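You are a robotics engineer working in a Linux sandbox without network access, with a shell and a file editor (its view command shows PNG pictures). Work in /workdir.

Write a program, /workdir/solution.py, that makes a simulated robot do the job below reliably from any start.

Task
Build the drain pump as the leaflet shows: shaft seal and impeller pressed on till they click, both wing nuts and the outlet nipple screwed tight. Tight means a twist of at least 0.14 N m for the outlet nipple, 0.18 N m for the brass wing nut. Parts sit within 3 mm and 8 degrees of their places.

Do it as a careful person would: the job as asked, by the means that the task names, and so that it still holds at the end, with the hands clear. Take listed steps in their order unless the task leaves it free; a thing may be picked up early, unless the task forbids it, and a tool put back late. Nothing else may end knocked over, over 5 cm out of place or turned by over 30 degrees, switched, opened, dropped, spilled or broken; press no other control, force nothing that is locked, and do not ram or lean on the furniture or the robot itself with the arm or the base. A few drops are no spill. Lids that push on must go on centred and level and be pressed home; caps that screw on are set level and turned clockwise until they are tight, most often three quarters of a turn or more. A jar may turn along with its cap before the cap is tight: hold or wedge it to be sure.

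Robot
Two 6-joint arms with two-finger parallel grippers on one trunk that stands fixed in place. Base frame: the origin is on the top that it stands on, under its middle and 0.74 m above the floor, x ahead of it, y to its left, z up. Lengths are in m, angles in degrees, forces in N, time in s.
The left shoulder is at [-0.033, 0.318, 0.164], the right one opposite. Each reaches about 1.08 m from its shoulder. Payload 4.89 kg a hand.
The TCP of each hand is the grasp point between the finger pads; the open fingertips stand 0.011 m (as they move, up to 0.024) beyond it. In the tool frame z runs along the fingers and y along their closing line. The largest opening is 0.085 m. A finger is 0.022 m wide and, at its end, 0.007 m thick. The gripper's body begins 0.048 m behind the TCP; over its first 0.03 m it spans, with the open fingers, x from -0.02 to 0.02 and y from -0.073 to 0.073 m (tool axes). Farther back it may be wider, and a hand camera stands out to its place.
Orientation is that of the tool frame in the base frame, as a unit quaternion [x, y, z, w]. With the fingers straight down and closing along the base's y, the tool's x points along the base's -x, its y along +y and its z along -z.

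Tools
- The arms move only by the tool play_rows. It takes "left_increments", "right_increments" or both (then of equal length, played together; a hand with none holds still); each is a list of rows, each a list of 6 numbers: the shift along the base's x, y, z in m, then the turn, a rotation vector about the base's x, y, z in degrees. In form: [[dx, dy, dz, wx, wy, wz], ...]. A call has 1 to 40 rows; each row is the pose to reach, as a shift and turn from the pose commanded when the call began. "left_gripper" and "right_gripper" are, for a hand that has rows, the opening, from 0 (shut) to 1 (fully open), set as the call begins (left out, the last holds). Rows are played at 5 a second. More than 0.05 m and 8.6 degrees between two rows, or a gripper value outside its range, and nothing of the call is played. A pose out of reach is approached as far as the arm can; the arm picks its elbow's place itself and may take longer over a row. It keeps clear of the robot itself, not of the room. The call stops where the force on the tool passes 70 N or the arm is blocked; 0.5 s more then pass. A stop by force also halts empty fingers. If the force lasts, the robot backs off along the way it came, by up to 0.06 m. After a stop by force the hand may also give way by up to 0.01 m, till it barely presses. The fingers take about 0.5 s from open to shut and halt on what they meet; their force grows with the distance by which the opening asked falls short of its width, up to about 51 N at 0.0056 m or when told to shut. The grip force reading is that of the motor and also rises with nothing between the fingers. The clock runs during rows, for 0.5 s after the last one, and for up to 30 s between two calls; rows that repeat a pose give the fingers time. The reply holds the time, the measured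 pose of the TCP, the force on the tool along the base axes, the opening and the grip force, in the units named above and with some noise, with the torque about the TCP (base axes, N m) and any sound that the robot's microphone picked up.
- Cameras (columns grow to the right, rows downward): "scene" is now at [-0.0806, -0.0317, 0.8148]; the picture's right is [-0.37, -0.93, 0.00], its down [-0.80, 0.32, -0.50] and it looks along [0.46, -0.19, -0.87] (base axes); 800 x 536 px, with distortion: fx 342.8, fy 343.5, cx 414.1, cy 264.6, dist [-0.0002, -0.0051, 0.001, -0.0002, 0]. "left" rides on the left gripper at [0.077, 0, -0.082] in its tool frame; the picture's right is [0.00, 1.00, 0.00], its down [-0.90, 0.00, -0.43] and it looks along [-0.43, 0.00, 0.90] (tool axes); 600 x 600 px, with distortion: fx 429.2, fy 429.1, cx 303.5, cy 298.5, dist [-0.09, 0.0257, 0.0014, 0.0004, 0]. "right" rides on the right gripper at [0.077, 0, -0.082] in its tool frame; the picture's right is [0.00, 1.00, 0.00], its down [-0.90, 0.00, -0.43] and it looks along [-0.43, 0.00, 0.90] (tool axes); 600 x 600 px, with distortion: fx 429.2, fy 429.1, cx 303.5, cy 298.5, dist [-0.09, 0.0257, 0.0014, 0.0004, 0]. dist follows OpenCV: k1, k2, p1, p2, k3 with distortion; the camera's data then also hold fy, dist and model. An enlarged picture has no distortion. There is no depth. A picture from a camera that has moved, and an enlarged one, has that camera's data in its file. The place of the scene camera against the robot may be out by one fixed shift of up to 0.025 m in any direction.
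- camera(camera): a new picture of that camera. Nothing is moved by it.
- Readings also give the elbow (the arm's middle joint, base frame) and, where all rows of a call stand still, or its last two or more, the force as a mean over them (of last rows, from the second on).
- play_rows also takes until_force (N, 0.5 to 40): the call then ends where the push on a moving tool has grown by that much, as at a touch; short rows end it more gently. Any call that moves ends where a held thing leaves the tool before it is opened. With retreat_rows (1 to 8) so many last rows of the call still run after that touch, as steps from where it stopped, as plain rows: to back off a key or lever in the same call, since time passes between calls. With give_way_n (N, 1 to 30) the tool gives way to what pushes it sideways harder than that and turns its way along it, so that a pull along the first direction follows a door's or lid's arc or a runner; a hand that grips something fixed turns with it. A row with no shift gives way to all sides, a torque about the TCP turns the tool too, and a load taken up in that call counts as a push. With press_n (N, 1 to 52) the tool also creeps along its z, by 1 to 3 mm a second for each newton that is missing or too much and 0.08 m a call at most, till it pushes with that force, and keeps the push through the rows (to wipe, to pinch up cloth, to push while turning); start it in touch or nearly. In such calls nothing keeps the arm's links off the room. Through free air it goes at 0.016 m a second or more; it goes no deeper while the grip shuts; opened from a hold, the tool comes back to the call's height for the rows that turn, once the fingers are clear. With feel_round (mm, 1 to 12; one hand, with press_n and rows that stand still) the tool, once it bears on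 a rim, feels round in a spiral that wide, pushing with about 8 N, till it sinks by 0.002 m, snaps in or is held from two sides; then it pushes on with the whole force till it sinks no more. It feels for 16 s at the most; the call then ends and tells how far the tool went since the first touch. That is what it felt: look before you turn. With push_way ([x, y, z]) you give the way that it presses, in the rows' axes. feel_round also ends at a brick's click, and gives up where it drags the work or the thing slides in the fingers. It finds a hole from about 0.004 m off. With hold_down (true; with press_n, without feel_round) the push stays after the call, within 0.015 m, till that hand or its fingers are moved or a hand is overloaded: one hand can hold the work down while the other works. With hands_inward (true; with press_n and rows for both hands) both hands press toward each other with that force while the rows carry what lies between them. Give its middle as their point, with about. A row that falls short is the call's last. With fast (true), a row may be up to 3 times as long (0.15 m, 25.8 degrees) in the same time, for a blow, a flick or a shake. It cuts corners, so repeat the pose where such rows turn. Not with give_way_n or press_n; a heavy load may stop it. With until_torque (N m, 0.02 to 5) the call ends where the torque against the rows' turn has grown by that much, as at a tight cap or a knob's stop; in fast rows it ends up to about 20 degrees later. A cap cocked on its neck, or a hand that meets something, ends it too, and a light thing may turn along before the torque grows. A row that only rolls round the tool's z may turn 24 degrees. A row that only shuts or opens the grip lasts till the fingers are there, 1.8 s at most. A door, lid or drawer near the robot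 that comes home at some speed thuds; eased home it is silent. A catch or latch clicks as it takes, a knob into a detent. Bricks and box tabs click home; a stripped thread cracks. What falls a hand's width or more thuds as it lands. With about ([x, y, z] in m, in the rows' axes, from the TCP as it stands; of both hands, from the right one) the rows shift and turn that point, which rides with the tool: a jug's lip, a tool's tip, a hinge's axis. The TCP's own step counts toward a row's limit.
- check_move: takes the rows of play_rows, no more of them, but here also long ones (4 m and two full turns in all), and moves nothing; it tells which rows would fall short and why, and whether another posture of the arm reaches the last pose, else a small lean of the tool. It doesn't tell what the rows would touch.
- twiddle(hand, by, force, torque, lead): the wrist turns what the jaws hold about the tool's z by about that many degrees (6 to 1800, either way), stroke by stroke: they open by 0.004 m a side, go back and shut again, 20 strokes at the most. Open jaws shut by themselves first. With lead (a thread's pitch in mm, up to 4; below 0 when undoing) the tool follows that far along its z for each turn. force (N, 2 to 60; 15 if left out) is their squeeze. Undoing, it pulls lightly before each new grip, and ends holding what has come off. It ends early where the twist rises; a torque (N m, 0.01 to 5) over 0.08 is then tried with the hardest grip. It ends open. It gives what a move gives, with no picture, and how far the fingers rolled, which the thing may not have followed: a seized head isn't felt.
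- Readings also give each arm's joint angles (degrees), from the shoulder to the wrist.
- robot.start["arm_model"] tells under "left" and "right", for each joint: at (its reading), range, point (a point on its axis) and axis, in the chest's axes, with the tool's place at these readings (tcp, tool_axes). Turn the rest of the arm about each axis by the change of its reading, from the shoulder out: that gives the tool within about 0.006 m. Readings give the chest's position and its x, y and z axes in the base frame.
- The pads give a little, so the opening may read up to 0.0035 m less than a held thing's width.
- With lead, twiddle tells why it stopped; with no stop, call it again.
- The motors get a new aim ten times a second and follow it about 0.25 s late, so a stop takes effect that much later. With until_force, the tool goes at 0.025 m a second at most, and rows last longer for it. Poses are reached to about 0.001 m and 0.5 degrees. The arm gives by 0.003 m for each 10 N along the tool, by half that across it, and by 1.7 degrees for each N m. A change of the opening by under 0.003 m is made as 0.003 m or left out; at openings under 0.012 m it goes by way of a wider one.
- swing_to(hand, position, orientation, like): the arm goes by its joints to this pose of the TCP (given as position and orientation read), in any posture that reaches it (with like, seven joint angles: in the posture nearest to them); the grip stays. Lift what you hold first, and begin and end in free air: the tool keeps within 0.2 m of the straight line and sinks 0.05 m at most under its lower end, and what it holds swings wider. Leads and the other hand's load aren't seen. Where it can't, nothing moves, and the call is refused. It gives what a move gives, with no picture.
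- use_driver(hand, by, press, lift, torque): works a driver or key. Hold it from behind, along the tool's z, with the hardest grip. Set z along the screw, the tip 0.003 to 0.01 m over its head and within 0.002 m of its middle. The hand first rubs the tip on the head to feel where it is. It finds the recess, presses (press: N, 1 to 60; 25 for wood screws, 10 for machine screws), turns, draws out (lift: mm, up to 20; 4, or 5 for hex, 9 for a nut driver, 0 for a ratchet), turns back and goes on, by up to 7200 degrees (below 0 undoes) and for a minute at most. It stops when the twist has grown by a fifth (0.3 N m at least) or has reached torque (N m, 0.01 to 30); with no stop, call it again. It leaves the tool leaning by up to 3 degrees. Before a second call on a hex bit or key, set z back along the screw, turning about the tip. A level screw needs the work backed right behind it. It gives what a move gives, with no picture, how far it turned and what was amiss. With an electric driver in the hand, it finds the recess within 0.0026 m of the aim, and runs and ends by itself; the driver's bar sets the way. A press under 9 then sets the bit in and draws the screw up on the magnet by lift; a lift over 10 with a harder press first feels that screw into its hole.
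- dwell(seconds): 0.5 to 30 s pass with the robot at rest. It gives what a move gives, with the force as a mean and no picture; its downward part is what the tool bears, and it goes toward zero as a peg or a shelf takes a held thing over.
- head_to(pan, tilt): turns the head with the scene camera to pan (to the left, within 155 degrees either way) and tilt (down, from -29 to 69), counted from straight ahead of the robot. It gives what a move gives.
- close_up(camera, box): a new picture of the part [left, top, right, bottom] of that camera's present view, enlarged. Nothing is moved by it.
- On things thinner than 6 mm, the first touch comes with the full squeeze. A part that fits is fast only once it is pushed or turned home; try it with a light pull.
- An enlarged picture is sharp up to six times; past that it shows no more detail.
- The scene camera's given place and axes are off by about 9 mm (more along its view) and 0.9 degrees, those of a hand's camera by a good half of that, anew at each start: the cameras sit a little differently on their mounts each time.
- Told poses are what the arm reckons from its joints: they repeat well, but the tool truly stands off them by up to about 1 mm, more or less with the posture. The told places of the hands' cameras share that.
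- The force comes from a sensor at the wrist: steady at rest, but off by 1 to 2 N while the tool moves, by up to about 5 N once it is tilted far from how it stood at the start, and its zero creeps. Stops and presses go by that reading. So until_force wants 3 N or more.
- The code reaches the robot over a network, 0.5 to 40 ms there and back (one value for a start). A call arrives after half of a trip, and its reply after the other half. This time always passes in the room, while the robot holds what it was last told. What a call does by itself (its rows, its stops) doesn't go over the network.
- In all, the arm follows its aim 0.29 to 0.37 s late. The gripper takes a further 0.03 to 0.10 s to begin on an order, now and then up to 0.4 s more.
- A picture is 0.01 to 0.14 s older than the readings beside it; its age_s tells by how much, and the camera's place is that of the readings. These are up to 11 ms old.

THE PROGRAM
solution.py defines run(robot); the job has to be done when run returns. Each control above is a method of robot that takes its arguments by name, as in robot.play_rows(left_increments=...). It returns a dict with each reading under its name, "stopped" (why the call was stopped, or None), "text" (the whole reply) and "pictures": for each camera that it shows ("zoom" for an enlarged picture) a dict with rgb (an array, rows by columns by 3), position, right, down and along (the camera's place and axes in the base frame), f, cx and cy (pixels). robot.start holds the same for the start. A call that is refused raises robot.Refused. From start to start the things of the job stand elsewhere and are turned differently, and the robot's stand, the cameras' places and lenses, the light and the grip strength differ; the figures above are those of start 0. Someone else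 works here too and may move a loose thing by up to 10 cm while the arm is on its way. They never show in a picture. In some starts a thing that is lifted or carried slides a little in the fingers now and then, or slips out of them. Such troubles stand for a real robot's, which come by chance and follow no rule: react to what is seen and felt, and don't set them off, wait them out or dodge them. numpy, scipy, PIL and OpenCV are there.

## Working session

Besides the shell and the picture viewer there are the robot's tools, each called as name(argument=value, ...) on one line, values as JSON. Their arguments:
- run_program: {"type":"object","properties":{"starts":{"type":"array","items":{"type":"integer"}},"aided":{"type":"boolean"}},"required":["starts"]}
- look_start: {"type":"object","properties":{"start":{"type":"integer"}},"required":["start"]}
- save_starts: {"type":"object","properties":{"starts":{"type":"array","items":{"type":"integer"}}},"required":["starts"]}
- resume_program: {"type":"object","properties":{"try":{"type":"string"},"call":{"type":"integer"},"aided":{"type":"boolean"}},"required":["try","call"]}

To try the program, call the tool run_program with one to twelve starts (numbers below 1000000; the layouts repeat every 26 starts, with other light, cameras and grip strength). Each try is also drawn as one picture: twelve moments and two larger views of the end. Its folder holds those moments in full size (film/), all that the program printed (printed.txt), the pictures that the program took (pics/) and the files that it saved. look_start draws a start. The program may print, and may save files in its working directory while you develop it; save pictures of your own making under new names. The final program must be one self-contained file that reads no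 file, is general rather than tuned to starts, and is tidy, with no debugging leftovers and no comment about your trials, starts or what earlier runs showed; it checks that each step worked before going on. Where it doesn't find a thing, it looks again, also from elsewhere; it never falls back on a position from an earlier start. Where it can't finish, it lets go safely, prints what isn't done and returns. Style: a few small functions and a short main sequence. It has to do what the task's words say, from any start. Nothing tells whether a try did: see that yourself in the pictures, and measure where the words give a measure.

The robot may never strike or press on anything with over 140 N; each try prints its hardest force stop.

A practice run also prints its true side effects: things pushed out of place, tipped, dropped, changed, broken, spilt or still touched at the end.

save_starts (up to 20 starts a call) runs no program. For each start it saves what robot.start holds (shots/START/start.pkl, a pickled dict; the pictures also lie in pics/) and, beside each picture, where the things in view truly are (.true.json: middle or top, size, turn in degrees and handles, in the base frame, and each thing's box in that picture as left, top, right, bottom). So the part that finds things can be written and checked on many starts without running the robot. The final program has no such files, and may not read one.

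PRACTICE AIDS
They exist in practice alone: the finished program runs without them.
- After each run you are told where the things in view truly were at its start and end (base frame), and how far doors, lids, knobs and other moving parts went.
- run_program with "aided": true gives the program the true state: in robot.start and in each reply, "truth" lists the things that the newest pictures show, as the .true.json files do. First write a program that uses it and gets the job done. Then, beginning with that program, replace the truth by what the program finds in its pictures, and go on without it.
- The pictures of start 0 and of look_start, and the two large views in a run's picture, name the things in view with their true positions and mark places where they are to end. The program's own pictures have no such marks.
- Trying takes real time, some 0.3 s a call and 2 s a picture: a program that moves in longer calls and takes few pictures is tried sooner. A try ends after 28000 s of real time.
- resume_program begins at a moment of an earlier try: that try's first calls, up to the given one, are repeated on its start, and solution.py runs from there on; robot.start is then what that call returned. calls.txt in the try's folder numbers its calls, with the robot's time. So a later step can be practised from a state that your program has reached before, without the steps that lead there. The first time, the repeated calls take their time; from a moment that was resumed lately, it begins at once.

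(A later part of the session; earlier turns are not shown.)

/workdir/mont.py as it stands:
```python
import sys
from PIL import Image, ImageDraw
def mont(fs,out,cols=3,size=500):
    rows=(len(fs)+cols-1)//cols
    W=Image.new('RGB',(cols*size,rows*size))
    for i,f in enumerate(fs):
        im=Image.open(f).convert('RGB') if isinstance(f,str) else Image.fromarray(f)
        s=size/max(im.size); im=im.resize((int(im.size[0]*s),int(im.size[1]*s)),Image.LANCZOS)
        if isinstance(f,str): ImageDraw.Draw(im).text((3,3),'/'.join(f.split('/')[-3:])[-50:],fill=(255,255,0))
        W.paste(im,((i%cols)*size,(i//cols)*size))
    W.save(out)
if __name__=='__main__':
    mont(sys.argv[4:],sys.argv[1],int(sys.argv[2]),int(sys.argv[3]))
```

run_program(starts=[26,27,28,29,30,31,32,34,35,36,37,38])

```text
start 26: the program ran to its end; ended at 195 s after 123 calls; force stops 0; side effects: none; picture: runs/030_start26/film.png
truly, at the start (base frame, m): drain pump motor middle [0.347, -0.405, 0.056], turned 48.0 degrees; sealing ring middle [0.135, -0.104, 0.022], turned -50.0 degrees; pump housing middle [0.654, -0.367, 0.029], turned 154.0 degrees; check ball middle [0.304, -0.151, 0.008], turned -94.0 degrees; shaft seal middle [0.081, -0.051, 0.006], turned 116.0 degrees; impeller middle [0.126, -0.32, 0.007], turned -23.0 degrees; brass wing nut middle [0.522, -0.42, 0.009], turned 57.0 degrees; brass wing nut middle [0.478, -0.576, 0.009], turned 113.0 degrees; outlet nipple middle [0.273, -0.267, 0.02], turned -44.0 degrees; leaflet middle [0.411, -0.037, 0.133], turned -43.0 degrees
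truly, at the end (base frame, m): drain pump motor middle [0.347, -0.405, 0.056], turned 48.0 degrees; sealing ring middle [0.135, -0.104, 0.022], turned -50.0 degrees; pump housing middle [0.654, -0.367, 0.029], turned 154.0 degrees; check ball middle [0.304, -0.151, 0.008], turned -94.0 degrees; shaft seal middle [0.347, -0.405, 0.077], turned -29.0 degrees; impeller middle [0.126, -0.32, 0.007], turned -23.0 degrees; brass wing nut middle [0.522, -0.42, 0.009], turned 57.0 degrees; brass wing nut middle [0.478, -0.576, 0.009], turned 113.0 degrees; outlet nipple middle [0.273, -0.267, 0.02], turned -44.0 degrees; small parts board middle [0.154, -0.127, 0.01], turned -50.0 degrees; leaflet middle [0.411, -0.037, 0.133], turned -43.0 degrees
Gave up: the impeller was not under the hand. Not done: put the impeller on; press the impeller home; lay the ring round the boss; put the housing on; start the first wing nut; run the first wing nut  END t=195 pics=45 cpu=31 ['5:the impeller was not under the hand', '5:the impeller was not under the hand', '5:the impeller was not under the hand', '5:the impeller was not under the hand', '5:the impeller was not under the hand']

start 27: the program ran to its end; ended at 964 s after 580 calls; force stops 0; side effects: none; picture: runs/030_start27/film.png
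truly, at the start (base frame, m): drain pump motor middle [0.337, -0.413, 0.056], turned 113.0 degrees; sealing ring middle [0.08, -0.119, 0.022], turned -26.0 degrees; pump housing middle [0.659, -0.447, 0.029], turned 126.0 degrees; check ball middle [0.164, 0.02, 0.008], turned -65.0 degrees; shaft seal middle [0.333, -0.198, 0.006], turned 156.0 degrees; impeller middle [0.163, -0.252, 0.007], turned 117.0 degrees; brass wing nut middle [0.406, -0.61, 0.009], turned -123.0 degrees; brass wing nut middle [0.471, -0.57, 0.009], turned -33.0 degrees; outlet nipple middle [0.256, -0.313, 0.02], turned -124.0 degrees; leaflet middle [0.477, -0.111, 0.133], turned -44.0 degrees
truly, at the end (base frame, m): drain pump motor middle [0.377, -0.402, 0.056], turned 115.0 degrees; sealing ring middle [0.377, -0.402, 0.068], turned 36.0 degrees; pump housing middle [0.397, -0.394, 0.1], turned 115.0 degrees; shaft seal middle [0.377, -0.402, 0.077], turned 127.0 degrees; brass wing nut middle [0.355, -0.355, 0.112], turned 115.0 degrees; brass wing nut middle [0.4, -0.449, 0.112], turned 123.0 degrees; outlet nipple middle [0.428, -0.379, 0.128], turned 9.0 degrees; leaflet middle [0.477, -0.111, 0.133], turned -44.0 degrees; small parts board middle [0.107, -0.132, 0.01], turned -26.0 degrees
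Gave up: the nipple was not where it had been seen. Not done: start the nipple; run the nipple down; tighten the nipple. END t=964 pics=173 cpu=131 ['8:the housing was not under the hand', '8:the housing was not where it had been seen', '15:the nipple did not catch its thread', '15:the nipple was not where it had been seen', '15:the right hand did not get where it should', '15:the nipple was not where it had been seen', '15:the nipple was not where it had been seen']

start 28: the program ran to its end; ended at 442 s after 247 calls; force stops 0; side effects: none; picture: runs/030_start28/film.png
truly, at the start (base frame, m): drain pump motor middle [0.311, -0.342, 0.056], turned -43.0 degrees; sealing ring middle [0.185, -0.013, 0.022], turned -44.0 degrees; pump housing middle [0.516, -0.481, 0.029], turned -7.0 degrees; check ball middle [0.069, -0.277, 0.008], turned 179.0 degrees; shaft seal middle [0.016, -0.224, 0.006], turned -21.0 degrees; impeller middle [0.186, -0.253, 0.007], turned 117.0 degrees; brass wing nut middle [0.569, -0.633, 0.009], turned 1.0 degrees; brass wing nut middle [0.324, -0.48, 0.009], turned 155.0 degrees; outlet nipple middle [0.143, -0.333, 0.02], turned -69.0 degrees; leaflet middle [0.504, -0.166, 0.133], turned -47.0 degrees; small parts board middle [0.207, -0.034, 0.01], turned -44.0 degrees
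truly, at the end (base frame, m): drain pump motor middle [0.311, -0.341, 0.056], turned -43.0 degrees; sealing ring middle [0.229, -0.337, 0.007], turned 21.0 degrees; pump housing middle [0.516, -0.481, 0.029], turned -7.0 degrees; check ball middle [0.069, -0.277, 0.008], turned 179.0 degrees; impeller middle [0.311, -0.341, 0.091], turned 137.0 degrees; brass wing nut middle [0.569, -0.633, 0.009], turned 1.0 degrees; brass wing nut middle [0.324, -0.48, 0.009], turned 155.0 degrees; outlet nipple middle [0.143, -0.333, 0.02], turned -69.0 degrees; small parts board middle [0.207, -0.034, 0.01], turned -44.0 degrees; leaflet middle [0.504, -0.166, 0.133], turned -47.0 degrees
Gave up: the ring was not where it had been seen. Not done: lay the ring round the boss; put the housing on; start the first wing nut; run the first wing nut down; start the second wing nut; run the s END t=442 pics=85 cpu=76 ['3:the seal slipped from the fingers', '7:the right arm was stopped on its way: stopped in row 16 (right hand): the held thing left the tool; the commanded pose is now the measured one', '7:the ring was not where it had been seen', '7:the ring was not where it had been seen', '7:the ring was not where it had been seen', '7:the ring was not where it had been seen']

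start 29: the program ran to its end; ended at 46 s after 25 calls; force stops 0; side effects: none; picture: runs/030_start29/film.png
truly, at the start (base frame, m): drain pump motor middle [0.257, -0.524, 0.056], turned -168.0 degrees; sealing ring middle [0.16, -0.153, 0.022], turned -57.0 degrees; pump housing middle [0.647, -0.383, 0.029], turned -148.0 degrees; check ball middle [0.101, -0.111, 0.008], turned -120.0 degrees; shaft seal middle [0.293, -0.372, 0.006], turned -63.0 degrees; impeller middle [0.255, -0.271, 0.007], turned 143.0 degrees; brass wing nut middle [0.365, -0.333, 0.009], turned 168.0 degrees; brass wing nut middle [0.373, -0.474, 0.009], turned -39.0 degrees; outlet nipple middle [0.53, -0.514, 0.02], turned -137.0 degrees; leaflet middle [0.408, -0.092, 0.133], turned -42.0 degrees; small parts board middle [0.176, -0.179, 0.01], turned -57.0 degrees
truly, at the end (base frame, m): drain pump motor middle [0.257, -0.524, 0.056], turned -168.0 degrees; sealing ring middle [0.16, -0.153, 0.022], turned -57.0 degrees; pump housing middle [0.647, -0.383, 0.029], turned -148.0 degrees; check ball middle [0.101, -0.111, 0.008], turned -120.0 degrees; shaft seal middle [0.293, -0.372, 0.006], turned -63.0 degrees; impeller middle [0.255, -0.271, 0.007], turned 143.0 degrees; brass wing nut middle [0.365, -0.333, 0.009], turned 168.0 degrees; brass wing nut middle [0.373, -0.474, 0.009], turned -39.0 degrees; outlet nipple middle [0.53, -0.514, 0.02], turned -137.0 degrees; leaflet middle [0.408, -0.092, 0.133], turned -42.0 degrees; small parts board middle [0.176, -0.179, 0.01], turned -57.0 degrees
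Gave up: neither hand can move the motor. Not done: stand the motor ready; put the seal on; press the seal home; put the impeller on; press the impeller home; lay the ring round the boss; put the hous END t=46 pics=8 cpu=23 ['2:neither hand can move the motor', '2:neither hand can move the motor', '2:neither hand can move the motor', '2:neither hand can move the motor', '2:neither hand can move the motor']

start 30: the program ran to its end; ended at 252 s after 186 calls; force stops 0; side effects: none; picture: runs/030_start30/film.png
truly, at the start (base frame, m): drain pump motor middle [0.216, 0.003, 0.056], turned 109.0 degrees; sealing ring middle [-0.047, -0.217, 0.022], turned 86.0 degrees; pump housing middle [0.008, 0.147, 0.029], turned -113.0 degrees; check ball middle [0.139, -0.119, 0.008], turned -85.0 degrees; shaft seal middle [0.132, 0.116, 0.006], turned 4.0 degrees; impeller middle [0.078, -0.182, 0.007], turned 168.0 degrees; brass wing nut middle [0.031, 0.283, 0.009], turned -79.0 degrees; brass wing nut middle [0.194, 0.14, 0.009], turned 52.0 degrees; outlet nipple middle [0.126, 0.213, 0.02], turned 129.0 degrees
truly, at the end (base frame, m): drain pump motor middle [0.216, 0.003, 0.056], turned 109.0 degrees; sealing ring middle [0.211, 0.005, 0.085], turned -168.0 degrees; pump housing middle [0.008, 0.147, 0.029], turned -113.0 degrees; check ball middle [0.139, -0.119, 0.008], turned -85.0 degrees; impeller middle [0.216, 0.003, 0.091], turned 169.0 degrees; brass wing nut middle [0.031, 0.283, 0.009], turned -79.0 degrees; brass wing nut middle [0.194, 0.14, 0.009], turned 52.0 degrees; outlet nipple middle [0.126, 0.213, 0.02], turned 129.0 degrees; small parts board middle [-0.046, -0.187, 0.01], turned 85.0 degrees; leaflet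 middle [-0.181, 0.113, 0.133], turned 90.0 degrees
Gave up: found no ring. Not done: lay the ring round the boss; put the housing on; start the first wing nut; run the first wing nut down; start the second wing nut; run the second wing nut down; tight END t=252 pics=66 cpu=37 ['3:the seal slipped from the fingers', '7:the ring does not lie round the boss', '7:found no ring', '7:found no ring', '7:found no ring', '7:found no ring']

start 31: the program ran to its end; ended at 289 s after 187 calls; force stops 0; side effects: none; picture: runs/030_start31/film.png
truly, at the start (base frame, m): drain pump motor middle [0.297, -0.376, 0.056], turned 29.0 degrees; sealing ring middle [0.095, -0.2, 0.022], turned -53.0 degrees; pump housing middle [0.596, -0.571, 0.029], turned -98.0 degrees; check ball middle [0.263, -0.133, 0.008], turned 177.0 degrees; shaft seal middle [0.3, -0.031, 0.006], turned -131.0 degrees; impeller middle [0.197, -0.31, 0.007], turned -18.0 degrees; brass wing nut middle [0.414, -0.417, 0.009], turned -97.0 degrees; brass wing nut middle [0.453, -0.465, 0.009], turned 49.0 degrees; outlet nipple middle [0.405, -0.303, 0.02], turned -75.0 degrees; leaflet middle [0.517, -0.182, 0.133], turned -40.0 degrees
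truly, at the end (base frame, m): drain pump motor middle [0.23, 0.12, 0.056], turned 29.0 degrees; sealing ring middle [0.099, -0.146, 0.012], turned -90.0 degrees; pump housing middle [0.596, -0.571, 0.029], turned -98.0 degrees; check ball middle [0.263, -0.133, 0.008], turned 177.0 degrees; impeller middle [0.23, 0.12, 0.091], turned 38.0 degrees; brass wing nut middle [0.414, -0.417, 0.009], turned -97.0 degrees; brass wing nut middle [0.453, -0.465, 0.009], turned 49.0 degrees; outlet nipple middle [0.405, -0.303, 0.02], turned -75.0 degrees; small parts board middle [0.114, -0.222, 0.01], turned -53.0 degrees
Gave up: the ring was not where it had been seen. Not done: lay the ring round the boss; put the housing on; start the first wing nut; run the first wing nut down; start the second wing nut; run the s END t=289 pics=66 cpu=43 ['7:the ring slipped from the fingers', '7:the ring was not where it had been seen', '7:the ring was not where it had been seen', '7:the ring was not under the hand', '7:the ring was not where it had been seen']

start 32: the program ran to its end; ended at 199 s after 150 calls; force stops 0; side effects: none; picture: runs/030_start32/film.png
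truly, at the start (base frame, m): drain pump motor middle [0.298, -0.252, 0.056], turned 129.0 degrees; sealing ring middle [0.151, -0.085, 0.022], turned -45.0 degrees; pump housing middle [0.711, -0.508, 0.029], turned -88.0 degrees; check ball middle [0.247, -0.077, 0.008], turned -33.0 degrees; shaft seal middle [0.202, 0.013, 0.006], turned -78.0 degrees; impeller middle [0.001, -0.205, 0.007], turned -4.0 degrees; brass wing nut middle [0.487, -0.549, 0.009], turned 145.0 degrees; brass wing nut middle [0.527, -0.389, 0.009], turned -164.0 degrees; outlet nipple middle [0.339, -0.408, 0.02], turned -74.0 degrees; leaflet middle [0.456, -0.09, 0.133], turned -42.0 degrees
truly, at the end (base frame, m): drain pump motor middle [0.298, -0.252, 0.056], turned 129.0 degrees; sealing ring middle [0.298, -0.252, 0.069], turned -129.0 degrees; pump housing middle [0.711, -0.508, 0.029], turned -88.0 degrees; check ball middle [0.247, -0.077, 0.008], turned -33.0 degrees; impeller middle [0.298, -0.252, 0.091], turned -171.0 degrees; brass wing nut middle [0.487, -0.549, 0.009], turned 145.0 degrees; outlet nipple middle [0.339, -0.408, 0.02], turned -74.0 degrees; leaflet middle [0.456, -0.09, 0.133], turned -42.0 degrees; small parts board middle [0.172, -0.106, 0.01], turned -45.0 degrees
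Gave up: found no ring. Not done: lay the ring round the boss; put the housing on; start the first wing nut; run the first wing nut down; start the second wing nut; run the second wing nut down; tight END t=199 pics=54 cpu=32 ['7:the ring does not lie round the boss', '7:found no ring', '7:found no ring', '7:found no ring', '7:found no ring']

start 34: the program ran to its end; ended at 109 s after 61 calls; force stops 0; side effects: pump motor is still touched; picture: runs/030_start34/film.png
truly, at the start (base frame, m): drain pump motor middle [0.173, -0.295, 0.056], turned -38.0 degrees; sealing ring middle [0.16, -0.012, 0.022], turned -48.0 degrees; pump housing middle [0.564, -0.693, 0.029], turned -89.0 degrees; check ball middle [0.283, -0.208, 0.008], turned 155.0 degrees; impeller middle [0.377, -0.263, 0.007], turned -51.0 degrees; brass wing nut middle [0.329, -0.61, 0.009], turned 169.0 degrees; brass wing nut middle [0.359, -0.527, 0.009], turned 141.0 degrees; outlet nipple middle [0.471, -0.394, 0.02], turned 142.0 degrees; leaflet middle [0.466, -0.087, 0.133], turned -43.0 degrees; small parts board middle [0.18, -0.035, 0.01], turned -48.0 degrees
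truly, at the end (base frame, m): drain pump motor middle [0.175, -0.294, 0.056], turned -39.0 degrees; sealing ring middle [0.16, -0.012, 0.022], turned -48.0 degrees; pump housing middle [0.564, -0.693, 0.029], turned -89.0 degrees; check ball middle [0.283, -0.208, 0.008], turned 155.0 degrees; shaft seal middle [0.027, -0.29, 0.006], turned 139.0 degrees; impeller middle [0.377, -0.263, 0.007], turned -51.0 degrees; brass wing nut middle [0.329, -0.61, 0.009], turned 169.0 degrees; brass wing nut middle [0.359, -0.527, 0.009], turned 141.0 degrees; outlet nipple middle [0.471, -0.394, 0.02], turned 142.0 degrees; leaflet middle [0.466, -0.087, 0.133], turned -43.0 degrees; small parts board middle [0.18, -0.035, 0.01], turned -48.0 degrees
Gave up: the right arm was stopped on its way: stopped in row 2 (right hand): the arm was blocked (upper arm on something outside); the commanded pose is now the measured one. Not done: find the parts END t=109 pics=36 cpu=75 ['1:the right arm was stopped on its way: stopped in row 13 (right hand): the arm was blocked (upper arm on something outside); the commanded pose is now the measured one', '1:the right arm was stopped on its way: stopped in row 3 (right hand): the arm was blocked (upper arm on something outside); the commanded pose is now the measured one', '1:the right arm was stopped on its way: stopped in row 3 (right hand): the arm was blocked (upper arm on something outside); the commanded pose is now the measured one', '1:the right arm was stopped on its way: stopped in row 2 (right hand): the arm was blocked (upper arm on something outside); the commanded pose is now the measured one', '1:the right arm was stopped on its way: stopped in row 2 (right hand): the arm was blocked (upper arm on something outside); the commanded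 pose is now the measured one']

start 35: the program ran to its end; ended at 811 s after 544 calls; force stops 0; side effects: none; picture: runs/030_start35/film.png
truly, at the start (base frame, m): drain pump motor middle [0.327, -0.36, 0.056], turned 132.0 degrees; sealing ring middle [0.132, -0.04, 0.022], turned -19.0 degrees; pump housing middle [0.71, -0.49, 0.029], turned 93.0 degrees; check ball middle [0.049, -0.068, 0.008], turned -82.0 degrees; shaft seal middle [0.287, -0.169, 0.006], turned 108.0 degrees; impeller middle [0.258, -0.231, 0.007], turned 89.0 degrees; brass wing nut middle [0.483, -0.417, 0.009], turned -117.0 degrees; brass wing nut middle [0.544, -0.496, 0.009], turned 58.0 degrees; outlet nipple middle [0.456, -0.352, 0.02], turned -52.0 degrees; leaflet middle [0.516, -0.179, 0.133], turned -47.0 degrees; small parts board middle [0.16, -0.05, 0.01], turned -19.0 degrees
truly, at the end (base frame, m): drain pump motor middle [0.328, -0.359, 0.056], turned 131.0 degrees; pump housing middle [0.344, -0.345, 0.1], turned 131.0 degrees; impeller middle [0.328, -0.359, 0.091], turned 121.0 degrees; brass wing nut middle [0.362, -0.398, 0.112], turned -51.0 degrees; brass wing nut middle [0.294, -0.32, 0.112], turned -69.0 degrees; outlet nipple middle [0.37, -0.322, 0.123], turned -107.0 degrees; leaflet middle [0.516, -0.179, 0.133], turned -47.0 degrees; small parts board middle [0.161, -0.052, 0.01], turned -19.0 degrees
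END t=811 pics=142 cpu=48 ['5:the impeller was not under the hand', '5:the impeller was not where it had been seen']

start 36: the program ran to its end; ended at 211 s after 151 calls; force stops 0; side effects: none; picture: runs/030_start36/film.png
truly, at the start (base frame, m): drain pump motor middle [0.197, 0.079, 0.056], turned -93.0 degrees; sealing ring middle [-0.034, -0.263, 0.022], turned 53.0 degrees; pump housing middle [0.167, 0.303, 0.029], turned -104.0 degrees; check ball middle [0.105, -0.037, 0.008], turned -38.0 degrees; shaft seal middle [0.273, -0.132, 0.006], turned 167.0 degrees; impeller middle [0.174, -0.097, 0.007], turned 59.0 degrees; brass wing nut middle [0.096, 0.016, 0.009], turned 97.0 degrees; brass wing nut middle [0.044, 0.282, 0.009], turned 162.0 degrees; outlet nipple middle [0.067, 0.127, 0.02], turned -49.0 degrees
truly, at the end (base frame, m): drain pump motor middle [0.197, 0.079, 0.056], turned -93.0 degrees; sealing ring middle [-0.046, -0.224, 0.014], turned 46.0 degrees; pump housing middle [0.167, 0.303, 0.029], turned -104.0 degrees; check ball middle [0.105, -0.037, 0.008], turned -38.0 degrees; impeller middle [0.197, 0.079, 0.091], turned 17.0 degrees; brass wing nut middle [0.096, 0.016, 0.009], turned 97.0 degrees; brass wing nut middle [0.044, 0.282, 0.009], turned 162.0 degrees; outlet nipple middle [0.067, 0.127, 0.02], turned -49.0 degrees; leaflet middle [-0.174, 0.079, 0.133], turned 85.0 degrees; small parts board middle [-0.015, -0.238, 0.01], turned 54.0 degrees
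Gave up: the ring was not where it had been seen. Not done: lay the ring round the boss; put the housing on; start the first wing nut; run the first wing nut down; start the second wing nut; run the s END t=211 pics=57 cpu=35 ['7:the ring slipped from the fingers', '7:the ring was not where it had been seen', '7:the ring was not where it had been seen', '7:the ring was not where it had been seen', '7:the ring was not where it had been seen']

start 37: the program ran to its end; ended at 76 s after 40 calls; force stops 0; side effects: none; picture: runs/030_start37/film.png
truly, at the start (base frame, m): drain pump motor middle [0.141, -0.276, 0.056], turned -106.0 degrees; sealing ring middle [-0.035, 0.182, 0.022], turned -18.0 degrees; pump housing middle [0.373, -0.29, 0.029], turned 137.0 degrees; impeller middle [-0.085, -0.223, 0.007], turned 60.0 degrees; brass wing nut middle [0.258, -0.138, 0.009], turned -39.0 degrees; brass wing nut middle [0.258, -0.377, 0.009], turned -112.0 degrees; outlet nipple middle [0.068, -0.151, 0.02], turned -65.0 degrees; leaflet middle [0.323, 0.046, 0.133], turned -51.0 degrees
truly, at the end (base frame, m): drain pump motor middle [0.141, -0.276, 0.056], turned -106.0 degrees; sealing ring middle [-0.035, 0.182, 0.022], turned -18.0 degrees; pump housing middle [0.373, -0.29, 0.029], turned 137.0 degrees; check ball middle [-0.111, -0.006, 0.008], turned 155.0 degrees; shaft seal middle [0.075, 0.028, 0.006], turned -95.0 degrees; impeller middle [-0.085, -0.223, 0.007], turned 60.0 degrees; brass wing nut middle [0.258, -0.138, 0.009], turned -39.0 degrees; brass wing nut middle [0.258, -0.377, 0.009], turned -112.0 degrees; outlet nipple middle [0.068, -0.151, 0.02], turned -65.0 degrees; small parts board middle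 [-0.007, 0.173, 0.01], turned -18.0 degrees; leaflet middle [0.323, 0.046, 0.133], turned -51.0 degrees
Gave up: the left hand did not get where it should. Not done: stand the motor ready; put the seal on; press the seal home; put the impeller on; press the impeller home; lay the ring round the boss; pu END t=76 pics=11 cpu=26 ['2:the left hand did not get where it should', '2:the left hand did not get where it should', '2:the left hand did not get where it should', '2:the left hand did not get where it should', '2:the left hand did not get where it should']

start 38: the program ran to its end; ended at 302 s after 179 calls; force stops 0; side effects: none; picture: runs/030_start38/film.png
truly, at the start (base frame, m): drain pump motor middle [0.245, -0.417, 0.056], turned 75.0 degrees; sealing ring middle [0.159, -0.19, 0.022], turned -63.0 degrees; pump housing middle [0.437, -0.546, 0.029], turned -112.0 degrees; check ball middle [0.105, 0.004, 0.008], turned 14.0 degrees; shaft seal middle [0.269, -0.147, 0.006], turned -173.0 degrees; impeller middle [0.461, -0.347, 0.007], turned 175.0 degrees; brass wing nut middle [0.719, -0.579, 0.009], turned 34.0 degrees; brass wing nut middle [0.567, -0.487, 0.009], turned -138.0 degrees; outlet nipple middle [0.547, -0.414, 0.02], turned 12.0 degrees; leaflet middle [0.5, -0.123, 0.133], turned -48.0 degrees; small parts board middle [0.173, -0.216, 0.01], turned -63.0 degrees
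truly, at the end (base frame, m): drain pump motor middle [0.23, 0.12, 0.056], turned 75.0 degrees; sealing ring middle [0.233, 0.119, 0.074], turned -140.0 degrees; pump housing middle [0.437, -0.546, 0.029], turned -112.0 degrees; check ball middle [0.105, 0.004, 0.008], turned 14.0 degrees; shaft seal middle [0.23, 0.12, 0.077], turned 130.0 degrees; impeller middle [0.23, 0.12, 0.091], turned -135.0 degrees; brass wing nut middle [0.567, -0.487, 0.009], turned -138.0 degrees; outlet nipple middle [0.547, -0.414, 0.02], turned 12.0 degrees; leaflet middle [0.5, -0.123, 0.133], turned -48.0 degrees; small parts board middle [0.173, -0.216, 0.01], turned -63.0 degrees
Gave up: found no ring. Not done: lay the ring round the boss; put the housing on; start the first wing nut; run the first wing nut down; start the second wing nut; run the second wing nut down; tight END t=302 pics=62 cpu=45 ['7:the ring does not lie round the boss', '7:found no ring', '7:found no ring', '7:found no ring', '7:found no ring']
```

```bash
cd /workdir
cd runs; for s in 28 30 31 32 36 38; do echo "== $s"; sed -n '/STEP 7/,$p' 030_start$s/log.txt | grep -v "recover\|attempt\|track motor" | cut -c1-135 | head -17; done
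```

```text
== 28
STEP 7 lay the ring round the boss call 181 t=316 cpu=55
   track board True (235.0 -61.9 0.0 | -43.9 lean 0.0) share 0.81 o033_board
   track ring True (184.6 -12.8 19.0 | -0.0 lean 0.0) share 0.91 o034_ring
   track ring True (184.6 -12.8 19.0 | 0.0 lean 0.0) share 0.77 o035_ring
  r:reach_rou #188 t=325 (203.1 -31.1 46.7 | -135.0 lean 0.2) w=22.4 g=0 F=[-0.2 -0.1  0.3] T=[ 0.01 -0.05  0.03]  
  r:reach_rou #189 t=326 (203.0 -30.8 43.6 | -135.0 lean 0.2) w=22.4 g=0 F=[0.2 0.  0.5] T=[-0.02  0.02  0.01]  
  r:take    #191 t=330 (202.0 -31.0 93.9 | -135.0 lean 0.2) w=6.8 g=37 F=[0.6 0.4 0.5] T=[-0.07  0.05  0.  ]  
   holds ring True (183.6 -13.3 70.2 | 0.1 lean 0.0) share 0.62 o036_held hold (18.4 -17.7 23.7 | -135.0 lean 0.2)
  r:follow  #194 t=335 (328.1 -322.4 149.6 | -42.9 lean 0.3) w=0.0 g=31 F=[ 0.7  0.1 -0.1] T=[-0.02  0.09  0.01] stopped in row 16 (rig
TROUBLE the right arm was stopped on its way: stopped in row 16 (right hand): the held thing left the tool; the commanded pose is now t
   holds ring False (310.6 -341.3 168.6 | 91.9 lean 0.4) share 0.18 o037_held hold (18.4 -17.7 23.7 | -135.0 lean 0.2)
  r:release #198 t=340 (328.3 -321.2 249.8 | -43.1 lean 0.2) w=22.0 g=0 F=[ 0.4 -0.2  0.1] T=[ 0.    0.03 -0.01]  
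   align motor 4 views (310.7 -341.3 0.0 | -43.4 lean 0.0) share 0.89 o038_cal mount [-3.09  2.17 -9.35  0.07  0.49  0.09]
   track ring False (234.9 -330.5 19.0 | 0.0 lean 0.0) share 0.37 o039_ring
TROUBLE the ring was not where it had been seen ['lay_ring', 'fetch', 'make_handy', 'relocate', 'take', 'look_over']
   track ring False (239.7 -330.5 19.0 | 0.0 lean 0.0) share 0.26 o040_ring
TROUBLE the ring was not where it had been seen ['lay_ring', 'fetch', 'make_handy', 'relocate', 'take', 'look_over']
== 30
STEP 7 lay the ring round the boss call 133 t=188 cpu=35
   track ring True (-47.5 -217.4 19.0 | -0.0 lean 0.0) share 0.93 o032_ring
   track ring True (-47.5 -217.5 19.0 | -0.0 lean 0.0) share 0.83 o033_ring
  r:reach_rou #141 t=199 (-29.9 -197.9 47.8 | -45.2 lean 12.0) w=22.1 g=0 F=[-0.3 -0.2  1. ] T=[ 0.05 -0.02  0.02]  
  r:reach_rou #142 t=200 (-29.1 -198.9 45.5 | -45.2 lean 12.0) w=22.1 g=0 F=[-0.8  0.4  0.8] T=[-0.03 -0.1   0.03]  
  r:take    #144 t=204 (-37.3 -191.7 94.5 | -45.1 lean 12.0) w=4.3 g=41 F=[ 0.1  0.4 -0.6] T=[-0.07  0.01 -0.03]  
   holds ring True (-56.7 -208.5 70.0 | 0.0 lean 0.0) share 0.69 o034_held hold (19.4 16.8 24.5 | -45.1 lean 12.0)
   holds ring True (110.2 120.3 24.8 | -119.9 lean 1.6) share 0.56 o035_held hold (19.1 16.8 24.8 | -45.2 lean 13.6)
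  r:set_down #150 t=214 (114.9 95.3 32.7 | -165.2 lean 13.5) w=4.3 g=41 F=[ 0.1 -1.3  1.4] T=[ 0.2  -0.04 -0.03]  
  r:lower   #151 t=215 (115.1 95.2 28.1 | -165.2 lean 13.5) w=4.0 g=41 F=[-1.  -0.8  1.2] T=[ 0.15 -0.12 -0.02] stopped in row 5 (right
  r:release #153 t=219 (125.9 98.8 76.7 | -165.2 lean 13.5) w=22.1 g=0 F=[ 0.1 -1.  -0.6] T=[ 0.14  0.01 -0.05]  
   track ring True (110.7 120.9 0.0 | -120.0 lean 0.0) share 0.93 o036_ring
   track ring True (110.7 121.0 0.0 | -120.0 lean 0.0) share 0.73 o037_ring
  r:reach_rou #159 t=223 (117.2 96.2 27.6 | -165.1 lean 0.3) w=22.1 g=0 F=[-0.2 -0.7  0.8] T=[ 0.1  -0.03  0.02]  
  r:reach_rou #160 t=224 (117.2 96.3 24.8 | -165.1 lean 0.2) w=22.1 g=0 F=[-0.8 -0.9  0.9] T=[ 0.12 -0.11  0.  ]  
  r:take    #162 t=228 (117.0 96.0 74.9 | -165.1 lean 0.2) w=6.9 g=45 F=[ 0.7 -0.4  0.2] T=[ 0.06  0.09 -0.01]  
   holds ring True (110.0 120.1 51.0 | -120.1 lean 0.0) share 0.85 o038_held hold (17.4 18.2 23.9 | -45.0 lean 0.2)
== 31
STEP 7 lay the ring round the boss call 137 t=215 cpu=32
   track ring True (95.7 -199.1 19.0 | -0.0 lean 0.0) share 0.95 o031_ring
   track ring True (95.7 -199.1 19.0 | -0.0 lean 0.0) share 0.91 o032_ring
  r:reach_rou #145 t=225 (71.5 -191.5 47.9 | 75.1 lean 12.1) w=22.6 g=0 F=[-0.4 -0.2  1. ] T=[ 0.06 -0.06  0.03]  
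  r:reach_rou #146 t=226 (70.7 -192.9 45.1 | 75.1 lean 11.6) w=22.6 g=0 F=[-1.5 -2.   7.5] T=[ 0.03 -0.16  0.02]  
  r:take    #148 t=229 (73.5 -182.1 94.5 | 75.1 lean 11.6) w=4.4 g=40 F=[ 0.  -0.2  0.1] T=[ 0.03  0.   -0.01]  
   holds ring False (98.1 -188.8 62.3 | 0.1 lean 0.2) share 0.17 o033_held hold (-24.6 6.7 26.4 | 75.0 lean 12.0)
TROUBLE the ring slipped from the fingers ['lay_ring', 'fetch', 'make_handy', 'relocate', 'take']
   holds ring False (103.8 -168.1 167.8 | -0.1 lean 0.8) share 0.20 o034_held hold (-24.6 6.7 26.4 | 75.0 lean 12.0)
  r:release #153 t=235 (82.0 -151.6 248.4 | 75.1 lean 11.6) w=21.8 g=0 F=[-0.1 -0.8  0. ] T=[ 0.11 -0.04 -0.01]  
   track ring False (98.7 -141.9 19.0 | -0.0 lean 0.0) share 0.38 o035_ring
TROUBLE the ring was not where it had been seen ['lay_ring', 'fetch', 'take', 'look_over']
   track ring False (98.6 -141.9 19.0 | -0.0 lean 0.0) share 0.41 o036_ring
TROUBLE the ring was not where it had been seen ['lay_ring', 'fetch', 'take', 'look_over']
   track ring True (98.9 -142.0 19.0 | 0.0 lean 0.0) share 0.42 o037_ring
   track ring False (102.3 -138.2 19.0 | 0.0 lean 0.0) share 0.30 o038_ring
TROUBLE the ring was not under the hand ['lay_ring', 'fetch', 'take']
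== 32
STEP 7 lay the ring round the boss call 116 t=165 cpu=30
   track ball False (251.4 -72.2 0.0 | -0.0 lean 0.0) share 0.00 o025_ball
   track ring True (150.8 -84.7 19.0 | 5.0 lean 0.0) share 0.92 o026_ring
   track ring True (150.8 -84.7 19.0 | 5.0 lean 0.0) share 0.77 o027_ring
  r:reach_rou #123 t=173 (165.6 -105.5 46.9 | -145.1 lean 0.2) w=22.4 g=0 F=[-0.2  0.1  0.5] T=[-0.02 -0.04  0.  ]  
  r:reach_rou #124 t=174 (165.6 -105.5 43.8 | -145.1 lean 0.1) w=22.4 g=0 F=[0.2 0.  0.3] T=[0.   0.03 0.02]  
  r:take    #126 t=177 (165.4 -105.6 93.2 | -144.6 lean 0.1) w=6.8 g=40 F=[-0.2 -0.5 -0.1] T=[ 0.07 -0.04 -0.02]  
   holds ring True (150.2 -85.3 68.3 | 5.3 lean 2.1) share 0.51 o028_held hold (14.1 -21.4 24.6 | -150.0 lean 2.1)
   holds ring True (297.1 -252.0 125.7 | -81.2 lean 0.0) share 0.56 o029_held hold (14.1 -21.3 24.6 | -149.9 lean 1.8)
  r:line_up #133 t=184 (279.4 -269.4 127.6 | 128.4 lean 1.8) w=6.8 g=40 F=[0.  0.  0.7] T=[-0.01 -0.01  0.01]  
   holds ring True (298.1 -252.2 103.3 | -81.6 lean 0.0) share 0.55 o031_held hold (14.3 -21.0 24.3 | -150.0 lean 1.8)
  r:line_up #137 t=186 (279.7 -268.5 122.1 | 128.9 lean 1.8) w=6.8 g=39 F=[0.2 0.1 1. ] T=[-0.03  0.02  0.01]  
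  r:release #139 t=189 (279.7 -269.7 171.7 | 128.9 lean 1.8) w=22.1 g=0 F=[ 0.2 -0.2 -0.1] T=[0.01 0.03 0.01]  
   sits ring False (298.1 -251.8 65.7 | 128.8 lean 0.5) share 0.49 o033_sits
TROUBLE the ring does not lie round the boss ['lay_ring']
TROUBLE found no ring ['lay_ring', 'fetch', 'make_handy']
TROUBLE found no ring ['lay_ring', 'fetch', 'make_handy']
== 36
STEP 7 lay the ring round the boss call 99 t=140 cpu=24
   track board True (9.7 -203.2 0.0 | 53.3 lean 0.0) share 0.45 o021_board
   track ring True (-33.4 -262.1 19.0 | -0.0 lean 0.0) share 0.91 o022_ring
   track ring True (-33.5 -262.1 19.0 | 0.0 lean 0.0) share 0.75 o023_ring
  r:reach_rou #108 t=154 (-57.5 -267.8 47.9 | 105.1 lean 12.3) w=22.1 g=0 F=[ 0.3 -0.5  1.3] T=[0.11 0.02 0.05]  
  r:reach_rou #109 t=155 (-57.3 -268.1 45.6 | 105.1 lean 12.3) w=22.1 g=0 F=[ 0.8 -0.6  1.4] T=[0.14 0.09 0.02]  
  r:take    #111 t=158 (-59.6 -258.7 94.3 | 105.1 lean 12.0) w=4.8 g=41 F=[ 0.3 -0.5  0. ] T=[0.05 0.01 0.03]  
   holds ring False (-35.0 -252.7 60.8 | 0.0 lean 0.5) share 0.21 o024_held hold (-24.7 -6.5 26.4 | 105.0 lean 12.0)
TROUBLE the ring slipped from the fingers ['lay_ring', 'fetch', 'make_handy', 'relocate', 'take']
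   holds ring False (-40.1 -230.3 166.5 | 0.1 lean 0.6) share 0.17 o025_held hold (-24.7 -6.5 26.4 | 105.0 lean 12.0)
  r:release #116 t=165 (-67.7 -226.4 249.1 | 105.1 lean 12.2) w=22.1 g=0 F=[ 0.2 -0.1  0.3] T=[0.02 0.04 0.03]  
   track ring False (-48.2 -216.2 19.0 | 0.0 lean 0.0) share 0.35 o026_ring
TROUBLE the ring was not where it had been seen ['lay_ring', 'fetch', 'make_handy', 'relocate', 'take', 'look_over']
   track ring False (-48.2 -218.3 19.0 | 0.0 lean 0.0) share 0.34 o027_ring
TROUBLE the ring was not where it had been seen ['lay_ring', 'fetch', 'make_handy', 'relocate', 'take', 'look_over']
   track ring False (-48.6 -217.8 19.0 | -0.0 lean 0.0) share 0.36 o028_ring
TROUBLE the ring was not where it had been seen ['lay_ring', 'fetch', 'make_handy', 'relocate', 'take', 'look_over']
== 38
STEP 7 lay the ring round the boss call 145 t=265 cpu=44
   track ring True (159.2 -190.3 19.0 | 5.0 lean 0.0) share 0.99 o026_ring
   track ring True (159.2 -190.3 19.0 | 5.0 lean 0.0) share 0.72 o027_ring
  r:reach_rou #152 t=274 (169.9 -167.1 46.7 | -25.0 lean 0.1) w=22.4 g=0 F=[ 0.5 -0.7 -0.3] T=[0.12 0.09 0.01]  
  r:reach_rou #153 t=275 (170.0 -167.1 43.7 | -25.0 lean 0.1) w=22.4 g=0 F=[ 0.5 -0.6 -0.1] T=[0.09 0.11 0.01]  
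  r:take    #155 t=278 (169.9 -167.2 93.6 | -25.0 lean 0.1) w=6.8 g=39 F=[ 0.4 -0.4 -0.5] T=[0.07 0.06 0.01]  
   holds ring True (159.4 -190.3 68.3 | 5.1 lean 0.0) share 0.58 o028_held hold (12.5 22.1 25.3 | -30.0 lean 0.1)
   holds ring True (230.7 119.6 125.0 | -74.2 lean 0.0) share 0.65 o029_held hold (12.2 22.2 25.6 | -30.1 lean 0.3)
  r:line_up #162 t=285 (255.0 112.7 128.9 | -104.2 lean 0.3) w=6.8 g=38 F=[ 0.  -0.5 -0.1] T=[0.09 0.02 0.  ]  
   holds ring True (230.6 117.9 104.4 | -74.2 lean 0.0) share 0.80 o031_held hold (11.7 22.0 24.5 | -30.0 lean 0.3)
  r:line_up #166 t=287 (255.6 113.6 121.5 | -104.2 lean 0.3) w=6.8 g=38 F=[ 0.  -0.6  0. ] T=[0.08 0.02 0.  ]  
  r:release #168 t=290 (255.4 114.1 172.2 | -104.2 lean 0.3) w=22.0 g=0 F=[ 0.6 -0.6 -0.3] T=[0.11 0.09 0.01]  
   sits ring False (230.3 119.4 65.7 | 75.8 lean 0.2) share 0.29 o033_sits
TROUBLE the ring does not lie round the boss ['lay_ring']
TROUBLE found no ring ['lay_ring', 'fetch', 'make_handy']
TROUBLE found no ring ['lay_ring', 'fetch', 'make_handy']
TROUBLE found no ring ['lay_ring', 'fetch', 'make_handy']
```

```bash
cd /workdir/runs; sed -n '/o038_held/,/TROUBLE/p' 030_start30/log.txt | cut -c1-135; python3 ../mont.py ../v/m1.png 4 380 030_start28/o036_held.jpg 030_start30/o034_held.jpg 030_start31/o033_held.jpg 030_start36/o024_held.jpg 030_start32/o028_held.jpg 030_start32/o031_held.jpg 030_start32/o033_sits.jpg 030_start38/o031_held.jpg 030_start38/o033_sits.jpg 030_start30/o043_sits.jpg 030_start28/o039_ring.jpg 030_start31/o035_ring.jpg
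```

```text
   holds ring True (110.0 120.1 51.0 | -120.1 lean 0.0) share 0.85 o038_held hold (17.4 18.2 23.9 | -45.0 lean 0.2)
   holds ring True (215.7 2.0 125.7 | 154.0 lean 0.0) share 0.86 o039_held hold (17.3 18.0 23.6 | -45.0 lean 0.1)
   track motor True (215.8 2.9 0.0 | 108.7 lean 0.0) share 0.91 o040_pump
  r:line_up #169 t=235 (192.0 -5.2 126.5 | 108.4 lean 0.1) w=6.9 g=45 F=[-0.1 -0.6  0.9] T=[ 0.08 -0.01  0.02]  
   holds ring True (215.5 3.1 102.8 | 153.4 lean 0.0) share 0.83 o041_held hold (17.4 17.9 23.7 | -45.0 lean 0.1)
   track motor True (215.9 3.0 0.0 | 108.7 lean 0.0) share 0.93 o042_pump
  r:line_up #173 t=237 (191.9 -4.9 121.7 | 108.4 lean 0.1) w=0.0 g=36 F=[-0.6 -1.1  0.4] T=[ 0.15 -0.08  0.02] stopped in row 2 (right 
  r:release #175 t=240 (192.0 -5.2 171.5 | 108.4 lean 0.1) w=22.1 g=0 F=[-0.2 -1.  -0.2] T=[ 0.14 -0.04 -0.01]  
   sits ring False (215.7 2.8 65.8 | 108.7 lean 0.3) share 0.32 o043_sits
TROUBLE the ring does not lie round the boss ['lay_ring']
```

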